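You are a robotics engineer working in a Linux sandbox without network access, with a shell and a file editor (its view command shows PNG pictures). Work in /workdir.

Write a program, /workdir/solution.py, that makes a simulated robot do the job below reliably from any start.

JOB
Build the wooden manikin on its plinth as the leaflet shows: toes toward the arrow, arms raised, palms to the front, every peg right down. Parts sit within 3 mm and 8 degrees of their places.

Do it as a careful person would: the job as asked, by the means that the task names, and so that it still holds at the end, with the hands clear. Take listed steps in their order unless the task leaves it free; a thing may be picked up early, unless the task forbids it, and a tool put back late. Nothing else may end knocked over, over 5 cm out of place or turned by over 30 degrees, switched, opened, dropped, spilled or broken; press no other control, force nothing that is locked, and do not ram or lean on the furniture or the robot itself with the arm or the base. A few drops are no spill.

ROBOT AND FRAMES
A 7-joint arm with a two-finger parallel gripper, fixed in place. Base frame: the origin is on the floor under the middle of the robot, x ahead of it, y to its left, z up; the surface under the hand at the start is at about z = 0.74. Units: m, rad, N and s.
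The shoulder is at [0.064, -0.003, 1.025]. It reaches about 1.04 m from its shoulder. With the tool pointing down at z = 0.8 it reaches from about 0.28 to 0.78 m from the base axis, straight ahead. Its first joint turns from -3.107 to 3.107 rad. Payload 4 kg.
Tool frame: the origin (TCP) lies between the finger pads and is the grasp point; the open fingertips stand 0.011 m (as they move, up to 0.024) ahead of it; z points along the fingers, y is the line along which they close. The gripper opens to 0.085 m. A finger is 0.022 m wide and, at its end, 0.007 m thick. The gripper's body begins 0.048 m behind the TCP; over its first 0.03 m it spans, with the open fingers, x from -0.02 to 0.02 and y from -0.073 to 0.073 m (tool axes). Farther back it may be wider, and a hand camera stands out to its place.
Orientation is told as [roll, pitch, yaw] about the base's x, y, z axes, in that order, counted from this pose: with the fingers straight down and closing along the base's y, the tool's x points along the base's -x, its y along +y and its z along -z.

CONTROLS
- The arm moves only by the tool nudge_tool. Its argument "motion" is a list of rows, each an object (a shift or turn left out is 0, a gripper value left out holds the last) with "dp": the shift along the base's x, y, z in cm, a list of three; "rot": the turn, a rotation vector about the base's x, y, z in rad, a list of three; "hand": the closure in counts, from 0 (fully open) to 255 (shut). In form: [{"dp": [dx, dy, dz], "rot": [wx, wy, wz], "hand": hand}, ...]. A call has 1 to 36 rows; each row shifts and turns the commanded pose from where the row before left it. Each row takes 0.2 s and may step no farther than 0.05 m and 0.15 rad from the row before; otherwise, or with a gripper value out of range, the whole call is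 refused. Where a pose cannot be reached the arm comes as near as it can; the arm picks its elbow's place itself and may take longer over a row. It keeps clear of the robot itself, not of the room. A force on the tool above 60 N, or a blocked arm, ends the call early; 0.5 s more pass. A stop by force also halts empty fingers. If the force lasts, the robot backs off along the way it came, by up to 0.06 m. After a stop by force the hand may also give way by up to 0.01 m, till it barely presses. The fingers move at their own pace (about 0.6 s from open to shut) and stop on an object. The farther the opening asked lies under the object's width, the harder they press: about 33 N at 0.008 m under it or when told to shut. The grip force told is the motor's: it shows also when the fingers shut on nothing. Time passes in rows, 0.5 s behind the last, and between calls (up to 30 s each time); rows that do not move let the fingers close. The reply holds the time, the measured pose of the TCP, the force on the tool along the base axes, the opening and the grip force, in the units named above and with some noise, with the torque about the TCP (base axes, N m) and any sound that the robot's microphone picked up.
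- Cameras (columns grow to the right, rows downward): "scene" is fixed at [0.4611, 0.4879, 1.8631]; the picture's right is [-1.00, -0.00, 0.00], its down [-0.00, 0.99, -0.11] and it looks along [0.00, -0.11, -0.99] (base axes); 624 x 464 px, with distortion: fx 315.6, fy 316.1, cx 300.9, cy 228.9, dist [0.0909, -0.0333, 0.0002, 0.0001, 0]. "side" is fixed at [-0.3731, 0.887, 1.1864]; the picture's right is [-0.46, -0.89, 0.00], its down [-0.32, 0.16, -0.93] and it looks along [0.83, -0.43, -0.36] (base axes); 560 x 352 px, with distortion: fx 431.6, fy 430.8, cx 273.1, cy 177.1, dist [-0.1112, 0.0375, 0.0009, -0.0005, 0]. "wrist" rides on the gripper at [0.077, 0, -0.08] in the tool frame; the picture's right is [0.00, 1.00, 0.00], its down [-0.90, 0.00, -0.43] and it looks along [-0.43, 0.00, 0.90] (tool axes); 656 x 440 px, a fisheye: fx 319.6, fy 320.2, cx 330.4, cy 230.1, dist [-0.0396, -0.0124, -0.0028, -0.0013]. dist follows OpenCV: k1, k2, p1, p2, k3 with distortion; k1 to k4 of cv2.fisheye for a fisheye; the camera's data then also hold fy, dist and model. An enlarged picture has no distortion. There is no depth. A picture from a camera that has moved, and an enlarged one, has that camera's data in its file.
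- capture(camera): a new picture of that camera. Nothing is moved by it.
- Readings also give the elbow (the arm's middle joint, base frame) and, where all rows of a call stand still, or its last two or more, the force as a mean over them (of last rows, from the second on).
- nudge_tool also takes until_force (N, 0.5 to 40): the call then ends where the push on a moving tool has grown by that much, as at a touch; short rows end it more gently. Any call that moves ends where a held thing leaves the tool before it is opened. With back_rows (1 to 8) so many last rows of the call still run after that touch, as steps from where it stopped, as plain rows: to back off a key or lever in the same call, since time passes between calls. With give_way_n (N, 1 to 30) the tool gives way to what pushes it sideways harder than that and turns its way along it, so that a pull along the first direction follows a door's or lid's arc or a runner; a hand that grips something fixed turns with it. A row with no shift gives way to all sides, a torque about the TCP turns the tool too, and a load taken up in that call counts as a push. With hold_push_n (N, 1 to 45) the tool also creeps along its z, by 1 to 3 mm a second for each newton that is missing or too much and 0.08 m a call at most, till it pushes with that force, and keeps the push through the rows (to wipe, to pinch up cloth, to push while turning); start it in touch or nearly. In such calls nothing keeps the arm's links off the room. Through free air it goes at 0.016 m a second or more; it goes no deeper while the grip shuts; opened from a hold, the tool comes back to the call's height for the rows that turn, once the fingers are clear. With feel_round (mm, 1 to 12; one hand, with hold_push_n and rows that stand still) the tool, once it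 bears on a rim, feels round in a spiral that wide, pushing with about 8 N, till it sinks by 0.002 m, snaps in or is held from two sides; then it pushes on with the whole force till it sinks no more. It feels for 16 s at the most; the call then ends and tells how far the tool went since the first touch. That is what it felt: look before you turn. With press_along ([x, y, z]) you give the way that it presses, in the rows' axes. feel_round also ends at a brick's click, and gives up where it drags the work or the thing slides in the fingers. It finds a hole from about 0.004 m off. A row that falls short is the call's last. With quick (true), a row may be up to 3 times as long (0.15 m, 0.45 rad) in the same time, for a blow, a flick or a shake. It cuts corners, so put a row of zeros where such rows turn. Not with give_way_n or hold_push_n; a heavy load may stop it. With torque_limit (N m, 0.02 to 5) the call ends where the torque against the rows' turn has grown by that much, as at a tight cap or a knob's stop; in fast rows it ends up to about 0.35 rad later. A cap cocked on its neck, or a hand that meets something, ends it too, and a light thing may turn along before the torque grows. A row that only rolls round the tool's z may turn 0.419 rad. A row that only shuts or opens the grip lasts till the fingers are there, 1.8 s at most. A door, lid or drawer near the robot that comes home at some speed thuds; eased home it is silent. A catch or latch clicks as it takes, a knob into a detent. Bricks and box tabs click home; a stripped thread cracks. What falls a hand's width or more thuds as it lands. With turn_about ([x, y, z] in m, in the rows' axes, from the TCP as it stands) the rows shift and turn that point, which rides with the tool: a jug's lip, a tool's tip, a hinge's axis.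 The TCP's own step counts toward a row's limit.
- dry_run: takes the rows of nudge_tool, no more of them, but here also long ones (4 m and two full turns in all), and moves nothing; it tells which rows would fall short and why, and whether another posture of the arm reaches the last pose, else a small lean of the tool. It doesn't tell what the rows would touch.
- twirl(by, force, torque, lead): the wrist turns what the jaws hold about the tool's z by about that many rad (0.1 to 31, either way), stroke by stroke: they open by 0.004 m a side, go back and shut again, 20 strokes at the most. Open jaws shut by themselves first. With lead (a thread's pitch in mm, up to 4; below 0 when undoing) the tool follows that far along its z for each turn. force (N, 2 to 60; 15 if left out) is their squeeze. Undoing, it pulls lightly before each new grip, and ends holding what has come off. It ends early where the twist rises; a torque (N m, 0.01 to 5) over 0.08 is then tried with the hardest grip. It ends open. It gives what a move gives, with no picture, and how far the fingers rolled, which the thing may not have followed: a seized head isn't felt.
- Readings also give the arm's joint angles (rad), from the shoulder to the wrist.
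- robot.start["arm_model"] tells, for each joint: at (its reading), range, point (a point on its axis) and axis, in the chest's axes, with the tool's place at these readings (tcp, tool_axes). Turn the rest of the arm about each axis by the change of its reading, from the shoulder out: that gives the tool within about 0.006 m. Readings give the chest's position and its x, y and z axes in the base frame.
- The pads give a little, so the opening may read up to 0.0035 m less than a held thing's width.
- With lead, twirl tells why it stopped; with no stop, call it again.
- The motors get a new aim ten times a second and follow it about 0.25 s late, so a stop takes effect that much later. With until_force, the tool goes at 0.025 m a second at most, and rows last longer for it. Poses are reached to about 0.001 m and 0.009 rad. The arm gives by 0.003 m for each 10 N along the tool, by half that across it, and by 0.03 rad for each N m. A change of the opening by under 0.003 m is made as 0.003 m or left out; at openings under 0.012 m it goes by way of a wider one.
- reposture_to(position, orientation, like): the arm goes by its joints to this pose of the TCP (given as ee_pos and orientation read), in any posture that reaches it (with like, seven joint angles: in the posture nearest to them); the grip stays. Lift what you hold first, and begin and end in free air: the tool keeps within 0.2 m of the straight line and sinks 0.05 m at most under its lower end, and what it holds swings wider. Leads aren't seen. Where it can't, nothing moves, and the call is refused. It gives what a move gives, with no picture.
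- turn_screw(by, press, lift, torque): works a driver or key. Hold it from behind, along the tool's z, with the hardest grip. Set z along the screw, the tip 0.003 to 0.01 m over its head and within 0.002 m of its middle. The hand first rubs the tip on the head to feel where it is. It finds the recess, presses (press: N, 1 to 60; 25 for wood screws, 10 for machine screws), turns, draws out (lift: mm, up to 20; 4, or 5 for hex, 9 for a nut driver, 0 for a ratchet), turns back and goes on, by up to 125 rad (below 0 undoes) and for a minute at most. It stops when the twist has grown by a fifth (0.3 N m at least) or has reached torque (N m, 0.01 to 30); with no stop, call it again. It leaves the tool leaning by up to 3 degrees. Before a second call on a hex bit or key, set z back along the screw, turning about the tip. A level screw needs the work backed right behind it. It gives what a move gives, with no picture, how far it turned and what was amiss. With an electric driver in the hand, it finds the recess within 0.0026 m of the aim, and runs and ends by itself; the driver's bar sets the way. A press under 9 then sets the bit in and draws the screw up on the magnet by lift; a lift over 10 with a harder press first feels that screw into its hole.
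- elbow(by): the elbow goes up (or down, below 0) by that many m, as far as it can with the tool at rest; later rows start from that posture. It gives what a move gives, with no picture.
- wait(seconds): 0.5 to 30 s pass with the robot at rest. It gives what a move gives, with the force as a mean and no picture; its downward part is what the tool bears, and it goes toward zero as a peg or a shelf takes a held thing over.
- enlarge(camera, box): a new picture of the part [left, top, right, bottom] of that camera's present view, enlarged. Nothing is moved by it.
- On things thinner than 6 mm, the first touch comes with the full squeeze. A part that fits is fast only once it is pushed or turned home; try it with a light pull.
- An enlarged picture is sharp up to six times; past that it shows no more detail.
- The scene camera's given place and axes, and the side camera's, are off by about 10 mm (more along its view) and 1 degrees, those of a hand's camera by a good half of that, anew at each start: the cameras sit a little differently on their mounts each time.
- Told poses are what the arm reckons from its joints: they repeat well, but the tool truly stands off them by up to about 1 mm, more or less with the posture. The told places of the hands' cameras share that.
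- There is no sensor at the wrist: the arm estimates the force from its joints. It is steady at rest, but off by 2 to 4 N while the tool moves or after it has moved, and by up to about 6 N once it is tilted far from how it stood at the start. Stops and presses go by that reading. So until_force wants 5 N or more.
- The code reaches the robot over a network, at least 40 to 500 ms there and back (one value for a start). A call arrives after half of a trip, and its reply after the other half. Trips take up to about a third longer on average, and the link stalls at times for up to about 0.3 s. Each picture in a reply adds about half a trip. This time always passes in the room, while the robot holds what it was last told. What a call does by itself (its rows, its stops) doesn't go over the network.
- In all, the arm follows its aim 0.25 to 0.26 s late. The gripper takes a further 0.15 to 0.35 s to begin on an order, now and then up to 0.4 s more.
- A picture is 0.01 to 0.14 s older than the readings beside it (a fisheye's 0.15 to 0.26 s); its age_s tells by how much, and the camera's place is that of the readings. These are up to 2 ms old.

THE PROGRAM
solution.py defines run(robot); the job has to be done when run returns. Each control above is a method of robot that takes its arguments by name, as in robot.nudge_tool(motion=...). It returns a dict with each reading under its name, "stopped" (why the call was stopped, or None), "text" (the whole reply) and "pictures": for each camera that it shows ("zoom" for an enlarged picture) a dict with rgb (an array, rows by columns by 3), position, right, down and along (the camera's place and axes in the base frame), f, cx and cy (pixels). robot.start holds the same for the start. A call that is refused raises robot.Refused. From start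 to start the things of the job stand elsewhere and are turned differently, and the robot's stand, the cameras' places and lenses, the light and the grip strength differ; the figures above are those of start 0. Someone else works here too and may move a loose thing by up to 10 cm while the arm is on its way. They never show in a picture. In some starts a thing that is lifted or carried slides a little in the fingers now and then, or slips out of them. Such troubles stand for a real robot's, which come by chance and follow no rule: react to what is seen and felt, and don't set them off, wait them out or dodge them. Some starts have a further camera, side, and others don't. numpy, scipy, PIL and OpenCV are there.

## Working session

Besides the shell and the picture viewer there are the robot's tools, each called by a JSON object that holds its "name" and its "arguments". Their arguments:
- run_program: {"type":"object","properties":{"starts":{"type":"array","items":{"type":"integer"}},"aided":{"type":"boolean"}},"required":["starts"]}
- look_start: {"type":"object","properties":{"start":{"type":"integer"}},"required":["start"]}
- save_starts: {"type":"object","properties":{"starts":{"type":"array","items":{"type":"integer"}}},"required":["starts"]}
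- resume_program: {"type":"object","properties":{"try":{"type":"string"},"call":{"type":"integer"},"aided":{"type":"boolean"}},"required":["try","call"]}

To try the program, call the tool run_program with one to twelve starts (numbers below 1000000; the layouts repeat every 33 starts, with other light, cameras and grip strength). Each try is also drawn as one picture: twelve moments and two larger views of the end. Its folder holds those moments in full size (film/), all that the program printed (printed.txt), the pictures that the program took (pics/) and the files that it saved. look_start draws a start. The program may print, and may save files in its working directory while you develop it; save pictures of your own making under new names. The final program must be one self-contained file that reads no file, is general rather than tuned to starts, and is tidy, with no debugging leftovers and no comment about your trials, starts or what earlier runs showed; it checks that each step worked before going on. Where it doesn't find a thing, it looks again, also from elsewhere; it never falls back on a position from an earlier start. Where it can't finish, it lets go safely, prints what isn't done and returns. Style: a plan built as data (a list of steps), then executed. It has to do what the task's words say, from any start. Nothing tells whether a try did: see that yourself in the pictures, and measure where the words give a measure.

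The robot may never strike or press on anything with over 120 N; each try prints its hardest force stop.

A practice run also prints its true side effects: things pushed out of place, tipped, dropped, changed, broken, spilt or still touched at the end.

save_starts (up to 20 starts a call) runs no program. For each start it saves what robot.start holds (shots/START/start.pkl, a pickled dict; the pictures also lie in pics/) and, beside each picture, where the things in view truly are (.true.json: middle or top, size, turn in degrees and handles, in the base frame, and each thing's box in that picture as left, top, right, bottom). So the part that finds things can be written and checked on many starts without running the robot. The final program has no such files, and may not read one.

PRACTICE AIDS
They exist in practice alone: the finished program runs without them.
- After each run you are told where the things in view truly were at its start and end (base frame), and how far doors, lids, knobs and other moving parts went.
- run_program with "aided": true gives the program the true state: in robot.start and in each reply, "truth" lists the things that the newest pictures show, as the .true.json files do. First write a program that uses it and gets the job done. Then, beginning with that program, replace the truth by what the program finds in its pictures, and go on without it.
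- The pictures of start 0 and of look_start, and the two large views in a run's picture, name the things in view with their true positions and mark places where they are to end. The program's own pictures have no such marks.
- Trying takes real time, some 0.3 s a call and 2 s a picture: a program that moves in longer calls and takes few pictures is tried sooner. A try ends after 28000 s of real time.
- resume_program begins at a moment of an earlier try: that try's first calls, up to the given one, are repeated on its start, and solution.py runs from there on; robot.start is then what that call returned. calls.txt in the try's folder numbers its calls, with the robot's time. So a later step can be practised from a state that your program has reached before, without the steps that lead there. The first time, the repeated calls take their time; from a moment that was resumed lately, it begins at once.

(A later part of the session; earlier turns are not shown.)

```bash
cd /workdir; cat dev/src/20_vision.py
```

```text
# ---------------------------------------------------------------- pictures

def project(lens, local):
    """Pixels of points that are given in a camera's own axes."""
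    xy, z = local[..., :2], local[..., 2:]
    if lens.get('model') == 'fisheye':
        r = np.linalg.norm(xy, axis=-1, keepdims=True) + 1e-9
        angle = np.arctan2(r, z).clip(0, 1.3)
        xy = xy / r * angle * np.polyval([*lens['dist'][::-1], 1], angle ** 2)
    else:
        xy = xy / np.maximum(z, 1e-3)
        if 'dist' in lens:
            r2 = (xy ** 2).sum(-1, keepdims=True).clip(0, 1.5)
            xy = xy * (1 + r2 * (lens['dist'][0] + r2 * lens['dist'][1]))
    return xy * (lens['f'], lens.get('fy', lens['f'])) + (lens['cx'], lens['cy'])


def told_pose(picture):
    axes = np.c_[picture['right'], picture['down'], picture['along']]
    return pose(Rotation.from_matrix(axes).as_matrix(), picture['position'])


def sample(image, pixels, outside=0):
    """An image's values at an array of pixels."""
    count = pixels.size // 2
    rows = np.resize(pixels.astype(np.float32), (count // 256 + 1, 256, 2))
    values = cv2.remap(image, rows, None, cv2.INTER_LINEAR, borderValue=(outside,) * 3)
    return values.reshape(-1, *image.shape[2:])[:count].reshape(pixels.shape[:-1] + image.shape[2:]).astype(np.float32)


def soft(x):
    return np.clip(0.5 + x, 0, 1)


def wood_map(rgb, on_table=False, on_plinth=False):
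    """How much each pixel looks like a wooden part (0 to 1), given the pixels that have the table or the plinth behind.

    Wood is warm in colour, or else burnt out; the parts are paler than the plinth.
    """
    red, green, blue = np.moveaxis(rgb.astype(np.float32), -1, 0)
    white = max(np.percentile(green[::3, ::3], 99.9), 225)
    warm = soft(((red - blue) / (red + blue + 20) - 0.11) / 0.05)
    burnt = soft((red - 0.94 * white) / 10) * soft((red - green + 7) / 6) * np.clip((green - blue) / 34, 0.55, 1)
    bright = soft((red - 0.8 * white) / 20) * soft((red - green + 8) / 8) * on_table
    wood = np.maximum.reduce([warm, burnt, bright])
    if np.any(on_plinth):
        paleness = (green / (red + 1))[on_plinth]
        wood[on_plinth] *= soft((paleness - min(np.percentile(paleness, 35), 0.72) - 0.09) / 0.04)
    return wood


def table_map(rgb):
    """1 where a pixel has the table's blue-green, else 0."""
    red, green, _ = np.moveaxis(rgb.astype(np.float32), -1, 0)
    return soft(((green - red) / (green + red + 20) - 0.075 + 0.06 * soft((green - 200) / 60)) / 0.02)


class Posture:
    """The arm at one moment. Its errors are the camera's turn and shift on its mount, and five joints' zeros."""

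    USUAL_ERRORS = np.repeat((0.012, 0.008, 0.0015), (3, 3, 5))

    def __init__(self, reply, model):
        self.told = pose(Rotation.from_euler('xyz', reply['orientation']).as_matrix() @ DOWN, reply['ee_pos'])
        self.opening = reply['opening']
        T, motions = pose(p=reply['chest position']), []
        for at, point, axis, angle in zip(model['at'], model['point'], np.array(model['axis']), reply['joint angles']):
            motions.append(np.r_[T[:3, :3] @ axis, np.cross(T[:3, :3] @ axis, self.told[:3, 3] - apply(T, point))])
            R = turn(axis * (angle - at))
            T = T @ pose(R, point - R @ point)
        self.motions = np.transpose(motions[1:6])

    def tool(self, errors):
        return moved(self.told, self.motions @ errors[6:], self.told[:3, 3])

    def camera(self, errors, mount):
        return self.tool(errors) @ pose(turn(errors[:3]), errors[3:6]) @ mount


class View:
    """A picture of the hand camera."""

    def __init__(self, picture, posture, errors):
        self.lens = {key: value for key, value in picture.items() if key != 'rgb'}
        self.rgb = cv2.GaussianBlur(picture['rgb'], (0, 0), 1.0)
        self.raw = picture['rgb']  # dev
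        self.wood = wood_map(self.rgb)
        self.size = np.array(self.rgb.shape[1::-1])
        self.posture, self.opening = posture, posture.opening
        self.hiding = []                # parts that were in the fingers when it was taken
        self.mount = inverse(posture.told) @ told_pose(picture)
        self.correct(errors)

    def correct(self, errors):
        self.errors = errors  # dev
        self.tool, self.pose = self.posture.tool(errors), self.posture.camera(errors, self.mount)
        self.eye = self.pose[:3, 3]

    def carried_to(self, tool):
        """The same picture of a held part, had it been taken at another pose of the tool."""
        view = copy.copy(self)
        view.tool, view.pose = tool, tool @ inverse(self.tool) @ self.pose
        view.eye = view.pose[:3, 3]
        return view

    def local(self, points):
        return (points - self.eye) @ self.pose[:3, :3]

    def pixels(self, points):
        return project(self.lens, self.local(points))

    def rays(self, step):
        """The lines of sight of every so many pixels, as rows by columns."""
        lens = self.lens
        at = np.dstack(np.meshgrid(*[np.arange(step // 2, n, step) for n in self.size]))
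        flat = (at - (lens['cx'], lens['cy'])) / lens['f']
        off = np.linalg.norm(flat, axis=2, keepdims=True) + 1e-9
        slopes = np.tan(np.linspace(0, 1.3, 200))
        shown = (project(lens, np.outer(slopes, X) + Z)[:, 0] - lens['cx']) / lens['f']
        return np.dstack([flat / off * np.interp(off, shown, slopes), np.ones(off.shape)]) @ self.pose[:3, :3].T

    def scale(self, point):
        """Pixels per metre at a point."""
        return self.lens['f'] / max(self.local(point)[2], 0.01)

    def covered(self, pieces, margin=0):
        """The pixels that some convex pieces cover."""
        mask = np.zeros(self.wood.shape, np.uint8)
        for piece in pieces:
            if self.local(piece)[:, 2].max() > 0.01:
                cv2.fillConvexPoly(mask, cv2.convexHull(self.pixels(piece).clip(-9999, 9999).astype(np.int32)), 1)
        return cv2.dilate(mask, np.ones((2 * margin + 1,) * 2, np.uint8)) > 0

    def unknown(self, parts=(), margin=3):
        """The pixels that tell nothing new: those of the fingers and of known parts, and the lens's dark rim."""
        pieces = [apply(self.tool, piece) for piece in gripper(self.opening)[0][:7]]
        mask = self.covered(pieces + [piece for part in parts for piece in part.pieces], margin)
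        if 'dist' in self.lens:
            rows, columns = np.indices(mask.shape)
            mask |= np.hypot(columns - self.lens['cx'], rows - self.lens['cy']) > 0.97 * self.lens['f']
        return mask

    def shows(self, points, others=()):
        """Which points lie in the picture, and neither behind the fingers nor behind other parts."""
        at = self.pixels(points)
        seen = ((at > 3) & (at < self.size - 4)).all(1)
        back = inverse(self.tool)
        for planes in gripper(self.opening)[1][:7]:
            seen &= ~crosses(planes, apply(back, self.eye), apply(back, points))
        for other in (*others, *self.hiding):
            rays = unit(points - self.eye)
            if (np.linalg.norm(np.cross(other.middle - self.eye, rays), axis=1) < other.kind.radius).any():
                back = inverse(other.pose)
                for planes in other.kind.faces:
                    seen &= ~crosses(planes + (0, 0, 0, 0.2 * MM), apply(back, self.eye), apply(back, points))
        return seen


# ---------------------------------------------------------------- fitting outlines

def outline(view, part, spacing):
    """Points on a part's outline (in its own frame), their normals in the picture, and their pieces."""
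    hulls = []
    for piece in part.kind.pieces:
        at = view.pixels(apply(part.pose, piece))
        order = cv2.convexHull(at.astype(np.float32), returnPoints=False).ravel()
        sides = np.roll(at[order], -1, 0) - at[order]
        lengths = np.linalg.norm(sides, axis=1) + 1e-9
        hulls.append((piece[order], at[order], sides, lengths, sides[:, ::-1] * (1, -1) / lengths[:, None]))
    found = []
    for k, (corners, at, sides, lengths, normals) in enumerate(hulls):
        run = np.r_[0, np.cumsum(lengths)]
        stops = np.arange(0.5, min(run[-1] / spacing, 600)) * (run[-1] / 600 if run[-1] > 600 * spacing else spacing)
        stops = stops[stops < run[-1]]
        j = np.searchsorted(run, stops) - 1
        share = ((stops - run[j]) / lengths[j])[:, None]
        here, keep = at[j] + sides[j] * share, np.ones(len(j), bool)
        for m, (_, other, _, _, outward) in enumerate(hulls):
            if m != k:
                keep &= (here @ outward.T - (other * outward).sum(1)).max(1) > 1.5
        points = corners[j] * (1 - share) + np.roll(corners, -1, 0)[j] * share
        found.append(np.c_[points, normals[j], np.full(len(j), k)][keep])
    found = np.vstack(found)
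    return found[:, :3], found[:, 3:5], found[:, 5].astype(int)


def find_edges(view, at, normals, reach, rough):
    """How many pixels along each normal the wood ends, and how clear that edge is (0 to 1)."""
    steps = np.linspace(-1.5, 1.5, 36) * reach
    grid = at[:, None] + normals[:, None] * steps[:, None]
    sums = np.cumsum(sample(view.wood if rough else view.rgb, grid), axis=1)
    fall = (2 * sums[:, 5:-6] - sums[:, :-11] - sums[:, 10:-1]) / 5
    places = (steps[5:-6] + steps[6:-5]) / 2
    if rough:
        strength = fall
    else:
        strength = np.linalg.norm(fall, axis=2)
        warmer = fall[..., 0] - fall[..., 2] > -0.1 * strength
        strength = strength * np.where(warmer, 1, 0.25) / 25
    best = (strength * np.exp(-0.6 * (places / reach) ** 2)).argmax(1)
    j = best.clip(1, len(places) - 2)
    a, b, c = (strength[np.arange(len(at)), j + k] for k in (-1, 0, 1))
    fine = np.clip((a - c) / (2 * (a - 2 * b + c) - 1e-6), -1, 1)
    return places[j] + fine * (steps[1] - steps[0]), np.clip((b - 0.15) * 1.6, 0, 1) * (best == j)


def edge_misses(view, part, reach, others=()):
    """For the visible outline: points, their pieces, the ways in which they can be seen to move,
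    how far off the picture's edges lie that way, and how clear these are."""
    scale = view.scale(part.middle)
    points, normals, pieces = outline(view, part, max(3.0, reach * scale / 3))
    points = apply(part.pose, points)
    seen = view.shows(points, others) & (points[:, 2] > TABLE - 4 * MM)
    points, normals, pieces = points[seen], normals[seen], pieces[seen]
    if not len(points):
        return points, pieces, points, np.zeros(0), np.zeros(0)
    local = view.local(points)
    misses, clear = find_edges(view, view.pixels(points), normals, max(3.0, reach * scale), reach > 2 * MM)
    ways = np.c_[normals, -(normals * local[:, :2]).sum(1) / local[:, 2]] @ view.pose[:3, :3].T
    return points, pieces, ways, misses * local[:, 2] / view.lens['f'], clear


SQUARE = np.array([(1, 1, 0), (-1, 1, 0), (-1, -1, 0), (1, -1, 0)])
SOCKET_WEIGHT = 30        # a socket that is seen clearly counts as so many points of an outline


def crease_votes(view, part, others, creases, turns, shifts, lift=0.0):
    """How well some straight creases of a part meet edges, for shifts in the picture by turns about its axis.

    The creases are (starts, ends); lift is how far above them the view has to be free.
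    """
    starts, ends = creases
    share = np.linspace(0.15, 0.85, 7)[:, None, None]
    points, ahead = (np.concatenate([(starts + (ends - starts) * s).reshape(-1, 3) @ turn(Z * t).T for t in turns])
                     for s in (share, share + 0.05))
    seen = view.shows(apply(part.pose, points + Z * lift), others)
    for planes in part.kind.faces:
        seen &= ~crosses(planes + (0, 0, 0, 0.25 * MM), apply(inverse(part.pose), view.eye), points + Z * lift)
    pixels = max(1.0, 0.22 * MM * view.scale(part.middle))
    at = view.pixels(apply(part.pose, points))
    normals = unit(view.pixels(apply(part.pose, ahead)) - at + 1e-9)[:, ::-1] * (pixels, -pixels)
    one, other = (sample(view.rgb, at + shifts[:, None] * pixels + side * normals) for side in (1, -1))
    contrast = np.linalg.norm(one - other, axis=2) / (np.linalg.norm(one + other, axis=2) + 60)
    votes = (np.sqrt(np.minimum(contrast, 0.25)) - 0.12) * seen
    return votes.reshape(len(shifts), len(turns), -1).sum(2), pixels


def socket_creases(socket):
    rings = [socket + SQUARE * MOUTH, socket + SQUARE * BORE - Z * CHAMFER]
    return np.vstack(rings), np.vstack([np.roll(ring, 1, 0) for ring in rings])


def facing_sockets(view, part):
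    eye = apply(inverse(part.pose), view.eye)
    return [socket for socket in part.kind.sockets if unit(eye - socket)[2] > 0.3]


def socket_misses(view, part, reach, others):
    """Like edge_misses, for the middles of the sockets that face the camera."""
    n = int(np.clip(reach, 0.8 * MM, 2.5 * MM) / (0.15 * MM))
    shifts = np.dstack(np.meshgrid(*[np.arange(-n, n + 1) * 0.7] * 2)).reshape(-1, 2)
    found = []
    for socket in facing_sockets(view, part):
        votes, pixels = crease_votes(view, part, others, socket_creases(socket), [0], shifts, 1.2 * MM)
        votes = votes[:, 0]
        peak = np.maximum(votes - 0.85 * votes.max(), 1e-9) * (np.abs(shifts - shifts[votes.argmax()]).max(1) < 1.5)
        point = apply(part.pose, socket)
        local = view.local(point)
        ways = np.c_[np.eye(2), -local[:2] / local[2]] @ view.pose[:3, :3].T
        misses = np.average(shifts, 0, peak) * pixels / view.scale(point)
        found += [np.r_[point, way, miss, SOCKET_WEIGHT * np.clip(votes.max() / 4 - 1.5, 0, 1)] for way, miss in zip(ways, misses)]
    found = np.reshape(found, (-1, 8))
    return found[:, :3], None, found[:, 3:6], found[:, 6], found[:, 7]


def weights(misses, clear, reach):
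    """Robust weights: an edge that lies far off counts for little."""
    spread = max(reach * 0.45, 0.15 * MM)
    return clear / (1 + (misses / spread) ** 2) ** 2 / spread ** 2 / 4


WIDE = (9, 9, 6, 6, 4, 2.5, 2.5, 1.2, 1.2, 0.6, 0.4)
NEAR = (4, 2.5, 1.5, 1.2, 0.8, 0.5, 0.4, 0.4)
FINE = (1.5, 1, 0.6, 0.4, 0.4)


def slack(turns, shifts, axes=np.eye(3)):
    """The stiffness that lets a fit turn by so many degrees about some axes, and shift by so many mm along them."""
    both = np.kron(np.eye(2), axes)
    return both @ np.diag(np.r_[np.ones(3) * turns * DEG, np.ones(3) * shifts * MM] ** -2.0) @ both.T


def fit(part, views, others=(), reaches=NEAR, stiffness=slack(12, 20), pivot=None, sockets=False):
    """The part where its outline, and its sockets if asked, best meet the edges in some pictures.

    The search narrows through reaches (mm). The stiffness holds it at a pivot of its own, else at its middle.
    """
    start, part = part, Part(part.kind, part.pose)
    pivot = part.kind.middle if pivot is None else pivot
    for reach in np.array(reaches) * MM:
        centre = apply(part.pose, pivot)
        away = np.r_[difference(part.pose, start.pose)[0], centre - apply(start.pose, pivot)]
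        H, g = stiffness + np.diag(np.repeat((0.08, reach), 3) ** -2.0), -stiffness @ away
        for view, measure in itertools.product(views, [edge_misses] + [socket_misses] * int(sockets and reach < 3 * MM)):
            points, _, ways, misses, clear = measure(view, part, reach, others)
            J = np.c_[np.cross(points - centre, ways), ways]
            w = weights(misses, clear, reach)
            H, g = H + J.T @ (J * w[:, None]), g + J.T @ (w * misses)
        part.pose = moved(part.pose, np.linalg.solve(H, g), centre)
    return part


def support(part, views, others=(), piece=None):
    """The share of a part's visible outline, or of one piece's, that lies on an edge."""
    hits = total = 0.0
    for view in views:
        _, pieces, _, misses, clear = edge_misses(view, part, 1.0 * MM, others)
        use = slice(None) if piece is None else pieces == piece
        near = max(0.3 * MM, 1.3 / view.scale(part.middle))
        hits += (np.minimum(2 * clear, 1) * np.exp(-0.5 * (misses / near) ** 2))[use].sum()
        total += len(misses[use])
    return hits / (total + 5)


def socket_support(part, views, others=()):
    """How well a part's sockets lie on sockets in some pictures (0 to 1)."""
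    found = np.hstack([socket_misses(view, part, 1 * MM, others)[3:] for view in views])
    return np.sum(found[1] / SOCKET_WEIGHT * np.exp(-0.5 * (found[0] / (0.35 * MM)) ** 2)) / max(found.shape[1], 1)


def square_scores(part, view, others, turns):
    """For some turns of a round part about its axis, how well its square socket and peg meet edges."""
    root = SQUARE * 3 * MM
    tip = root - Z * 10.1 * MM
    groups = [((np.vstack([tip, tip]), np.vstack([np.roll(tip, 1, 0), root])), 0.0)]
    groups += [(socket_creases(socket), 1.2 * MM) for socket in facing_sockets(view, part)]
    shifts = np.array(list(itertools.product((-0.8, 0, 0.8), repeat=2)))
    return sum(crease_votes(view, part, others, creases, turns, shifts, lift)[0].max(0) for creases, lift in groups)


def squared(part, views, others=(), doubt=np.inf):
    """A round part turned about its axis as its square socket and peg show, and how clearly they do.

    doubt is how far off its present turn may be.
    """
    if part.kind.ways < 4:
        return part, np.inf
    turns = np.arange(-45, 45, 1.5) * DEG
    scores = sum(square_scores(part, view, others, turns) for view in views)
    scores = ndimage.gaussian_filter1d(scores, 1.3, mode='wrap') - 0.5 * np.minimum((turns / doubt) ** 2, 4)
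    k = scores.argmax()
    a, b, c = scores[[k - 1, k, (k + 1) % len(turns)]]
    best = turns[k] + 0.75 * DEG * (a - c) / (a - 2 * b + c - 1e-9)
    lead = b - scores[np.abs(wrapped(turns - best, np.pi / 2)) > 0.2].max()
    return Part(part.kind, part.pose @ flat_pose(0, 0, 0, best)), lead


def calibrate(sightings, errors, reaches):
    """Fits the arm's errors together with the poses of (part, views) pairs; gives the errors."""
    size = 6 * len(sightings)
    for reach in np.array(reaches) * MM:
        H = np.diag(np.r_[np.tile(np.repeat((0.1, 0.02), 3), len(sightings)), Posture.USUAL_ERRORS] ** -2.0)
        g = np.r_[np.zeros(size), -errors / Posture.USUAL_ERRORS ** 2]
        for k, (part, views) in enumerate(sightings):
            own = np.r_[6 * k:6 * k + 6, size:len(g)]
            for view in views:
                view.correct(errors)
                points, _, ways, misses, clear = edge_misses(view, part, reach)
                tool = -np.c_[np.cross(points - view.tool[:3, 3], ways), ways]
                J = np.c_[np.cross(points - part.middle, ways), ways,
                          tool @ np.kron(np.eye(2), view.tool[:3, :3]), tool @ view.posture.motions]
                w = weights(misses, clear, reach) * 100 / max(len(points), 100)
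                H[np.ix_(own, own)] += J.T @ (J * w[:, None])
                g[own] += J.T @ (w * misses)
        steps = np.linalg.solve(H, g)
        for (part, _), step in zip(sightings, steps[:size].reshape(-1, 6)):
            part.pose = moved(part.pose, step, part.middle)
        errors = errors + steps[size:]
    for _, views in sightings:
        for view in views:
            view.correct(errors)
    return errors
```

```bash
cd /workdir; cat dev/src/30_arm.py
```

```text
# ---------------------------------------------------------------- the arm

def about(axis, angles):
    return Rotation.from_rotvec(np.outer(angles, axis)).as_matrix()


class Linkage:
    """The arm with its elbow straight above the line from shoulder to wrist, for planning."""

    FLIP = np.diag([-1.0, -1.0, 1.0])
    LOW = np.array([-1.7, -0.18, 0.3, -2.1, 0.3, -2.88])
    HIGH = np.array([1.62, 1.6, 2.42, 2.1, 1.97, 2.88])

    def __init__(self, start):
        model = start['arm_model']
        joints = np.array(model['point'])
        self.shoulder = np.array(start['chest position']) + (joints[0, 0], joints[0, 1], joints[1, 2])
        self.upper, self.fore = np.linalg.norm(joints[[3, 5]] - joints[[1, 3]], axis=1)
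        self.hand = np.linalg.norm(model['tcp'] - joints[5])

    def solve(self, poses):
        """Six joint angles for each tool pose, and by how much they keep off their limits."""
        T = np.reshape(poses, (-1, 4, 4))
        d = T[:, :3, 3] - self.hand * T[:, :3, 2] - self.shoulder
        reach, a, b = np.linalg.norm(d, axis=1), self.upper, self.fore
        swing = np.arctan2(d[:, 1], d[:, 0])
        bend = np.arccos(np.clip((reach ** 2 - a * a - b * b) / (2 * a * b), -1, 1))
        lean = np.arccos(d[:, 2] / reach) - np.arctan2(b * np.sin(bend), a + b * np.cos(bend))
        M = (about(Z, swing) @ about(Y, lean + bend)).transpose(0, 2, 1) @ T[:, :3, :3] @ self.FLIP
        q = np.c_[swing, lean, bend, -np.arctan2(M[:, 1, 2], M[:, 0, 2]),
                  np.arccos(np.clip(M[:, 2, 2], -1, 1)), -np.arctan2(M[:, 2, 1], -M[:, 2, 0])]
        return q, np.minimum(q - self.LOW, self.HIGH - q).min(1)

    def place(self, angles):
        """Tool poses, elbows and wrists for rows of joint angles."""
        q = np.atleast_2d(angles)
        upper = about(Z, q[:, 0]) @ about(Y, q[:, 1])
        fore = upper @ about(Y, q[:, 2])
        T = np.tile(np.eye(4), (len(q), 1, 1))
        T[:, :3, :3] = fore @ about(Z, -q[:, 3]) @ about(Y, q[:, 4]) @ about(Z, -q[:, 5]) @ self.FLIP
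        elbow = self.shoulder + self.upper * upper[:, :, 2]
        wrist = elbow + self.fore * fore[:, :, 2]
        T[:, :3, 3] = wrist + self.hand * T[:, :3, 2]
        return T, elbow, wrist


class Room:
    """What is known to stand where."""

    def __init__(self, linkage):
        self.linkage = linkage
        self.table = TABLE
        self.unknown_height = 0.25      # things that are not found yet stand no higher
        self.edges = np.zeros((0, 3))   # the lines that bound the table's top
        self.leaflet = None
        self.trays = []
        self.plinth = None
        self.loose = []
        self.built = {}
        self.chance = np.random.default_rng(0)
        self.last_seen = {}             # for a kind of part, where one went missing

    def parts(self):
        return [*self.loose, *self.built.values()]

    def things(self, without=None):
        return [thing for thing in (self.plinth, *self.trays, *self.parts()) if thing and thing is not without]

    def lose(self, part):
        """Notes that a part is no longer where it was thought to be."""
        self.loose = [other for other in self.loose if other is not part]
        self.built = {name: other for name, other in self.built.items() if other is not part}
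        self.last_seen[part.kind] = part.middle

    def after(self, name, part, goal):
        """The room as it would be with a loose part built in."""
        room = copy.copy(self)
        room.loose = [other for other in self.loose if other is not part]
        room.built = {**self.built, name: Part(part.kind, goal)}
        return room

    def inside(self, points):
        """How far points lie within the table's edges."""
        return -(points[..., :2] @ self.edges[:, :2].T + self.edges[:, 2]).max(-1, initial=-1)

    def backed(self, eye, points):
        """Which points are seen against the table's top, and not against the floor or the leaflet."""
        landing = eye + (points - eye) * (eye[2] - TABLE) / (eye[2] - points[..., 2:])
        backed = self.inside(landing) > 4 * MM
        if self.leaflet is not None:
            backed &= ~crosses(faces(self.leaflet), eye, landing.reshape(-1, 3)).reshape(backed.shape)
        return backed

    def mark_wood(self, view):
        """Sharpens a picture's map of wood by what is known to lie behind each pixel."""
        rays = view.rays(4)
        ends = (view.eye + rays * (TABLE - view.eye[2]) / np.minimum(rays[..., 2:], -0.01)).reshape(-1, 3)
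        bare, plinth = self.backed(view.eye, ends), np.zeros(len(ends), bool)
        for stand in filter(None, (*self.trays, self.plinth)):
            planes = stand.kind.faces[0] @ inverse(stand.pose)
            bare &= ~crosses(planes - (0, 0, 0, 2 * MM), view.eye, ends)
            if stand is self.plinth:
                plinth = crosses(planes - (0, 0, 0, 1.5 * MM), view.eye, ends)
        view.wood = wood_map(view.rgb, *(cv2.resize(mask.reshape(rays.shape[:2]).astype(np.float32), view.size) > 0.5
                                         for mask in (bare, plinth)))

    def cloud(self, site=None, without=None):
        """Points on all that is in the hand's way; they lie closer together near a site."""
        points = [turned([(z, 0.07) for z in np.arange(0.7, 1.12, 0.03)]) + (*self.linkage.shoulder[:2], 0)]
        if self.leaflet is not None:
            points.append(skin(self.leaflet, 0.015))
        for thing in self.things(without):
            points.append(apply(thing.pose, thing.kind.sparse_skin))
            if site is not None:
                points.append(thing.skin[np.linalg.norm(thing.skin - site, axis=1) < 0.075])
        points = np.vstack(points)
        return points[points[:, 2] > self.table + 2 * MM]

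    def forearm_gap(self, tool, cloud):
        high = cloud[cloud[:, 2] > TABLE + 0.12]
        high = high[np.hypot(high[:, 0], high[:, 1]) > 0.17]
        _, (elbow,), (wrist,) = self.linkage.place(self.linkage.solve(tool)[0])
        share = np.clip((high - wrist) @ (elbow - wrist) / self.linkage.fore ** 2, 0, 1)
        return np.linalg.norm(high - wrist - np.outer(share, elbow - wrist), axis=1).min(initial=1) - 0.07

    def gap(self, tool, shape, cloud):
        """How far the hand and the forearm keep off the table and a cloud of points."""
        return min(shape.lowest(tool) - self.table - self.unknown_height, shape.gap(apply(inverse(tool), cloud)),
                   self.forearm_gap(tool, cloud))


def line_between(A, B, step, turn_step=0.1):
    """Poses on the straight way from A to B, without A."""
    spin, shift = difference(B, A)
    n = int(max(np.linalg.norm(shift) / step, np.linalg.norm(spin) / turn_step)) + 1
    return [pose(turn(spin * k / n) @ A[:3, :3], A[:3, 3] + shift * k / n) for k in range(1, n + 1)]


def row(shift=(0, 0, 0), spin=(0, 0, 0)):
    return {'dp': [100 * float(d) for d in shift], 'rot': [float(w) for w in spin]}


class Arm:
    SHIFT_STEP, TURN_STEP = 1 * MM, 0.5 * DEG   # the least that it moves along and about a base axis

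    def __init__(self, robot, room):
        self.robot, self.room, self.linkage = robot, room, room.linkage
        self.held = None                        # the part in the fingers, in the tool's frame
        self.errors = np.zeros(11)
        self.note(robot.start)

    def note(self, reply):
        self.reply = reply
        self.posture = Posture(reply, self.robot.start['arm_model'])
        self.opening = reply['opening']
        self.force = np.array(reply['wrist_force'])  # dev
        if self.held and self.opening < 3 * MM:
            lost, self.held = self.load, None
            self.room.lose(lost)
            raise Trouble(f'the {lost.kind.name} slipped out of the fingers')
        return reply.get('stopped')

    @property
    def tool(self):
        return self.posture.tool(self.errors)

    @property
    def load(self):
        """The part in the fingers, in the base frame."""
        return Part(self.held.kind, self.tool @ self.held.pose)

    def shape(self):
        return Shape(self.opening, self.held)

    def angles(self):
        """The present posture in the linkage's terms."""
        q = self.linkage.solve(self.tool)[0][0]
        roll = self.reply['joint angles'][6]
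        q[5] = roll + wrapped(q[5] - roll)
        return q

    def nudge(self, rows, **options):
        """Runs some rows; tells why it stopped, if it did."""
        for i in range(0, len(rows), 36):
            try:
                stopped = self.note(self.robot.nudge_tool(motion=rows[i:i + 36], **options))
            except self.robot.Refused as refusal:
                raise Trouble(f'a move was refused: {refusal}') from refusal
            if stopped:
                log('      stopped:', stopped[:90] if 'as was asked' not in stopped else 'touch', self.force)  # dev
                return stopped
        return None

    def follow(self, poses, **options):
        return self.nudge([row(*difference(b, a)[::-1]) for a, b in zip([self.tool, *poses], poses)], **options)

    def straight(self, goal, step=0.025, **options):
        return self.follow(line_between(self.tool, goal, step), **options)

    def slide(self, shift, step=0.025, **options):
        """Shifts by whole steps, which the arm follows more exactly than other ways."""
        shift = np.round(np.asarray(shift) / self.SHIFT_STEP) * self.SHIFT_STEP
        n = int(np.ceil(np.linalg.norm(shift) / step))
        return self.nudge([row(shift / n)] * n, **options) if n else None

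    def trim(self, goal, point):
        """Moves by whole steps so that a point that rides with the tool nears its place; tells whether it had to."""
        spin, shift = difference(goal, self.tool)[0], apply(goal, point) - apply(self.tool, point)
        spins = (np.round(spin / self.TURN_STEP) + list(itertools.product((-1, 0, 1), (-1, 0, 1), (0,)))) * self.TURN_STEP
        wanted = shift - np.cross(spins, self.tool[:3, :3] @ point)
        shifts = np.round(wanted / self.SHIFT_STEP) * self.SHIFT_STEP
        weight = (1, 1, 0.2, 0.025, 0.025, 0.025)
        misses = np.linalg.norm(np.c_[wanted - shifts, spin - spins] * weight, axis=1)
        k = misses.argmin()
        if np.linalg.norm(np.r_[shift, spin] * weight) < misses[k] + 0.15 * MM:
            return False
        n = int(max(np.linalg.norm(shifts[k]) / 0.005, np.linalg.norm(spins[k]) / 0.03)) + 1
        self.nudge([row(shifts[k] / n, spins[k] / n)] * n, until_force=10)
        return True

    def settle(self, goal, point):
        for _ in range(3):
            if not self.trim(goal, point):
                break

    def route(self, goal, detour=0):
        """Tool poses, a row apart, on a way to the goal that keeps clear of the room; each detour gives another."""
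        start, (end,), (margin,) = self.angles(), *self.linkage.solve(goal)
        if margin < -0.03:
            raise Trouble('a pose is out of reach')
        shape, cloud = self.shape(), self.room.cloud()
        ends = [min(self.room.gap(T, shape, cloud), 0.03) for T in (self.tool, goal)]
        lift, chance = np.eye(6)[1], np.random.default_rng(detour)
        ways = [[start - a * lift, end - b * lift]
                for a, b in sorted(itertools.product((0, 0.08, 0.18, 0.32, 0.5), repeat=2), key=sum) if detour < 2]
        ways += [[q + chance.normal(0, 0.25, 6) - 0.3 * lift for q in (start, end)] for _ in range(120)]
        best = (-np.inf, None)
        for way in ways:
            stops = [start, *np.clip(way, np.minimum(self.linkage.LOW, start), np.maximum(self.linkage.HIGH, start)), end]
            fine = np.vstack([np.linspace(a, b, int(np.abs(b - a).max() / 0.01) + 2) for a, b in zip(stops, stops[1:])])
            poses = self.linkage.place(fine)[0]
            moves = np.diff(poses, axis=0)
            run = np.r_[0, np.cumsum(np.maximum(np.linalg.norm(moves[:, :3, 3], axis=1) / 0.04,
                                                np.linalg.norm(moves[:, :3, :3], axis=(1, 2)) / 0.17))]
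            marks = np.unique(np.searchsorted(run, np.linspace(0, run[-1], int(run[-1] * 2) + 2)).clip(0, len(run) - 1))
            worst = np.inf
            for k in marks[np.argsort(np.abs(run[marks] - run[-1] / 2))]:
                wanted = min(0.03, ends[0] + 0.004 * run[k], ends[1] + 0.004 * (run[-1] - run[k]))
                worst = min(worst, self.room.gap(poses[k], shape, cloud) - wanted)
                if worst <= best[0]:
                    break
            else:
                count = int(run[-1]) + 2
                eased = np.interp(np.arange(1, count + 3), (0, 2, count, count + 2), np.array((0, 1, count - 1, count)) * run[-1] / count)
                best = (worst, [*poses[np.searchsorted(run, eased[:-1]).clip(0, len(run) - 1)], goal])
                if worst > -0.002:
                    break
        if best[0] < -0.02:
            raise Trouble('there is no clear way')
        return best[1]

    def raise_elbow(self):
        """Brings the elbow back over the line from shoulder to wrist, with the tool at rest."""
        like = np.insert(self.angles(), 2, 0.0).tolist()
        try:
            self.note(self.robot.reposture_to(position=self.reply['ee_pos'], orientation=self.reply['orientation'], like=like))
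        except self.robot.Refused:
            log('      reposture refused', like, self.reply['joint angles'])  # dev
            pass

    def travel(self, goal):
        for detour in range(4):
            if self.follow(self.route(goal, detour)):
                raise Trouble('the arm was stopped on its way')
            spin, shift = difference(goal, self.tool)
            there = np.linalg.norm(shift) < 0.01 and np.linalg.norm(spin) < 0.05
            if not there: log('      short', shift * 1e3, spin, self.reply['joint angles'], self.linkage.solve(goal)[0], self.reply['text'][-200:])  # dev
            if abs(self.reply['joint angles'][2]) > 0.2 or not there:
                self.raise_elbow()
            if there:
                return
        raise Trouble('the arm fell short')

    def open_to(self, width):
        self.nudge([{'hand': int(round(255 * np.clip(1 - width / FULL_OPENING, 0, 1)))}])

    def rest(self, seconds=0.5):
        self.note(self.robot.wait(seconds=seconds))


class Eyes:
    """The hand camera."""

    def __init__(self, robot, arm):
        self.robot, self.arm, self.room = robot, arm, arm.room
        self.lens = robot.start['pictures']['wrist']
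        self.size = np.array(self.lens['rgb'].shape[1::-1])
        self.mount = inverse(arm.posture.told) @ told_pose(self.lens)

    def view(self, picture):
        """A new picture as a view. Its place also tells the tool's, more steadily than the readings do."""
        self.arm.posture.told = told_pose(picture) @ inverse(self.mount)
        view = View(picture, self.arm.posture, self.arm.errors)
        self.room.mark_wood(view)
        return view

    def wide(self):
        self.arm.rest()
        return self.view(self.robot.capture(camera='wrist')['pictures']['wrist'])

    def close_up(self, point, size, rested=False):
        """An enlarged picture of what lies within a size around a point."""
        if not rested:
            self.arm.rest()
        local = apply(inverse(self.arm.posture.camera(self.arm.errors, self.mount)), point)
        half = np.clip(size / 2 / np.linalg.norm(local) * self.lens['f'], 55, self.size[1] / 2)
        middle = np.clip(project(self.lens, local), half, self.size - half)
        reply = self.robot.enlarge(camera='wrist', box=[int(v) for v in (*(middle - half), *(middle + half))])
        return self.view(reply['pictures']['zoom'])

    def aimed(self, eye, target, up, above=0.0):
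        """The tool pose that has the camera at a place and a target so far above the picture's middle."""
        along = unit(target - eye)
        right = unit(np.cross(along, up))
        return pose(np.c_[right, np.cross(along, right), along] @ turn(-X * above), eye) @ inverse(self.mount)

    def look_around(self, point, size, count, earlier=(), best_slant=0.5, distances=(0.24,), rolls=(None,)):
        """Pictures of a point from several sides; enlarged ones if a size is given."""
        views, cloud = [], self.room.cloud()
        others = cloud[np.linalg.norm((cloud - point)[:, :2], axis=1) > 0.04]
        for k in range(count):
            distance, wanted_roll = distances[k % len(distances)], rolls[k % len(rolls)]
            choices = np.array(list(itertools.product((0.2, 0.5, 0.75, 1.0), np.arange(12) * np.pi / 6,
                                                      np.arange(-3, 4) * 0.6, (distance, distance + 0.08))))
            slant, side, roll, far = choices.T
            rays = np.c_[np.sin(slant) * np.cos(side), np.sin(slant) * np.sin(side), np.cos(slant)]
            tools = np.array([self.aimed(point + ray * d, point, turn(Z * (heading(point) + r)) @ X, 12 * DEG)
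                              for ray, r, d in zip(rays, roll, far)])
            angles, margins = self.arm.linkage.solve(tools)
            costs = 0.15 * np.abs(angles - self.arm.angles()).max(1) + np.abs(slant - best_slant) + 4 * far
            if wanted_roll is not None:
                costs += 0.6 * np.abs(roll - wanted_roll)
            for view in (*earlier, *views):
                costs += 1.5 * np.maximum(0.8 - np.arccos(np.clip(rays @ unit(view.eye - point), -1, 1)), 0)
            hidden = [(np.linalg.norm(np.cross(others - point, ray), axis=1)[(others - point) @ ray > 0] < 0.02).any()
                      for ray in rays[::14]]
            costs += np.repeat(hidden, 14)
            shape = self.arm.shape()
            for j in np.argsort(costs):
                if margins[j] > 0.05 and self.room.gap(tools[j], shape, cloud) > 0.025:
                    self.arm.travel(tools[j])
                    views.append(self.close_up(point, size) if size else self.wide())
                    break
        if not views:
            raise Trouble('a place cannot be looked at')
        return views
```

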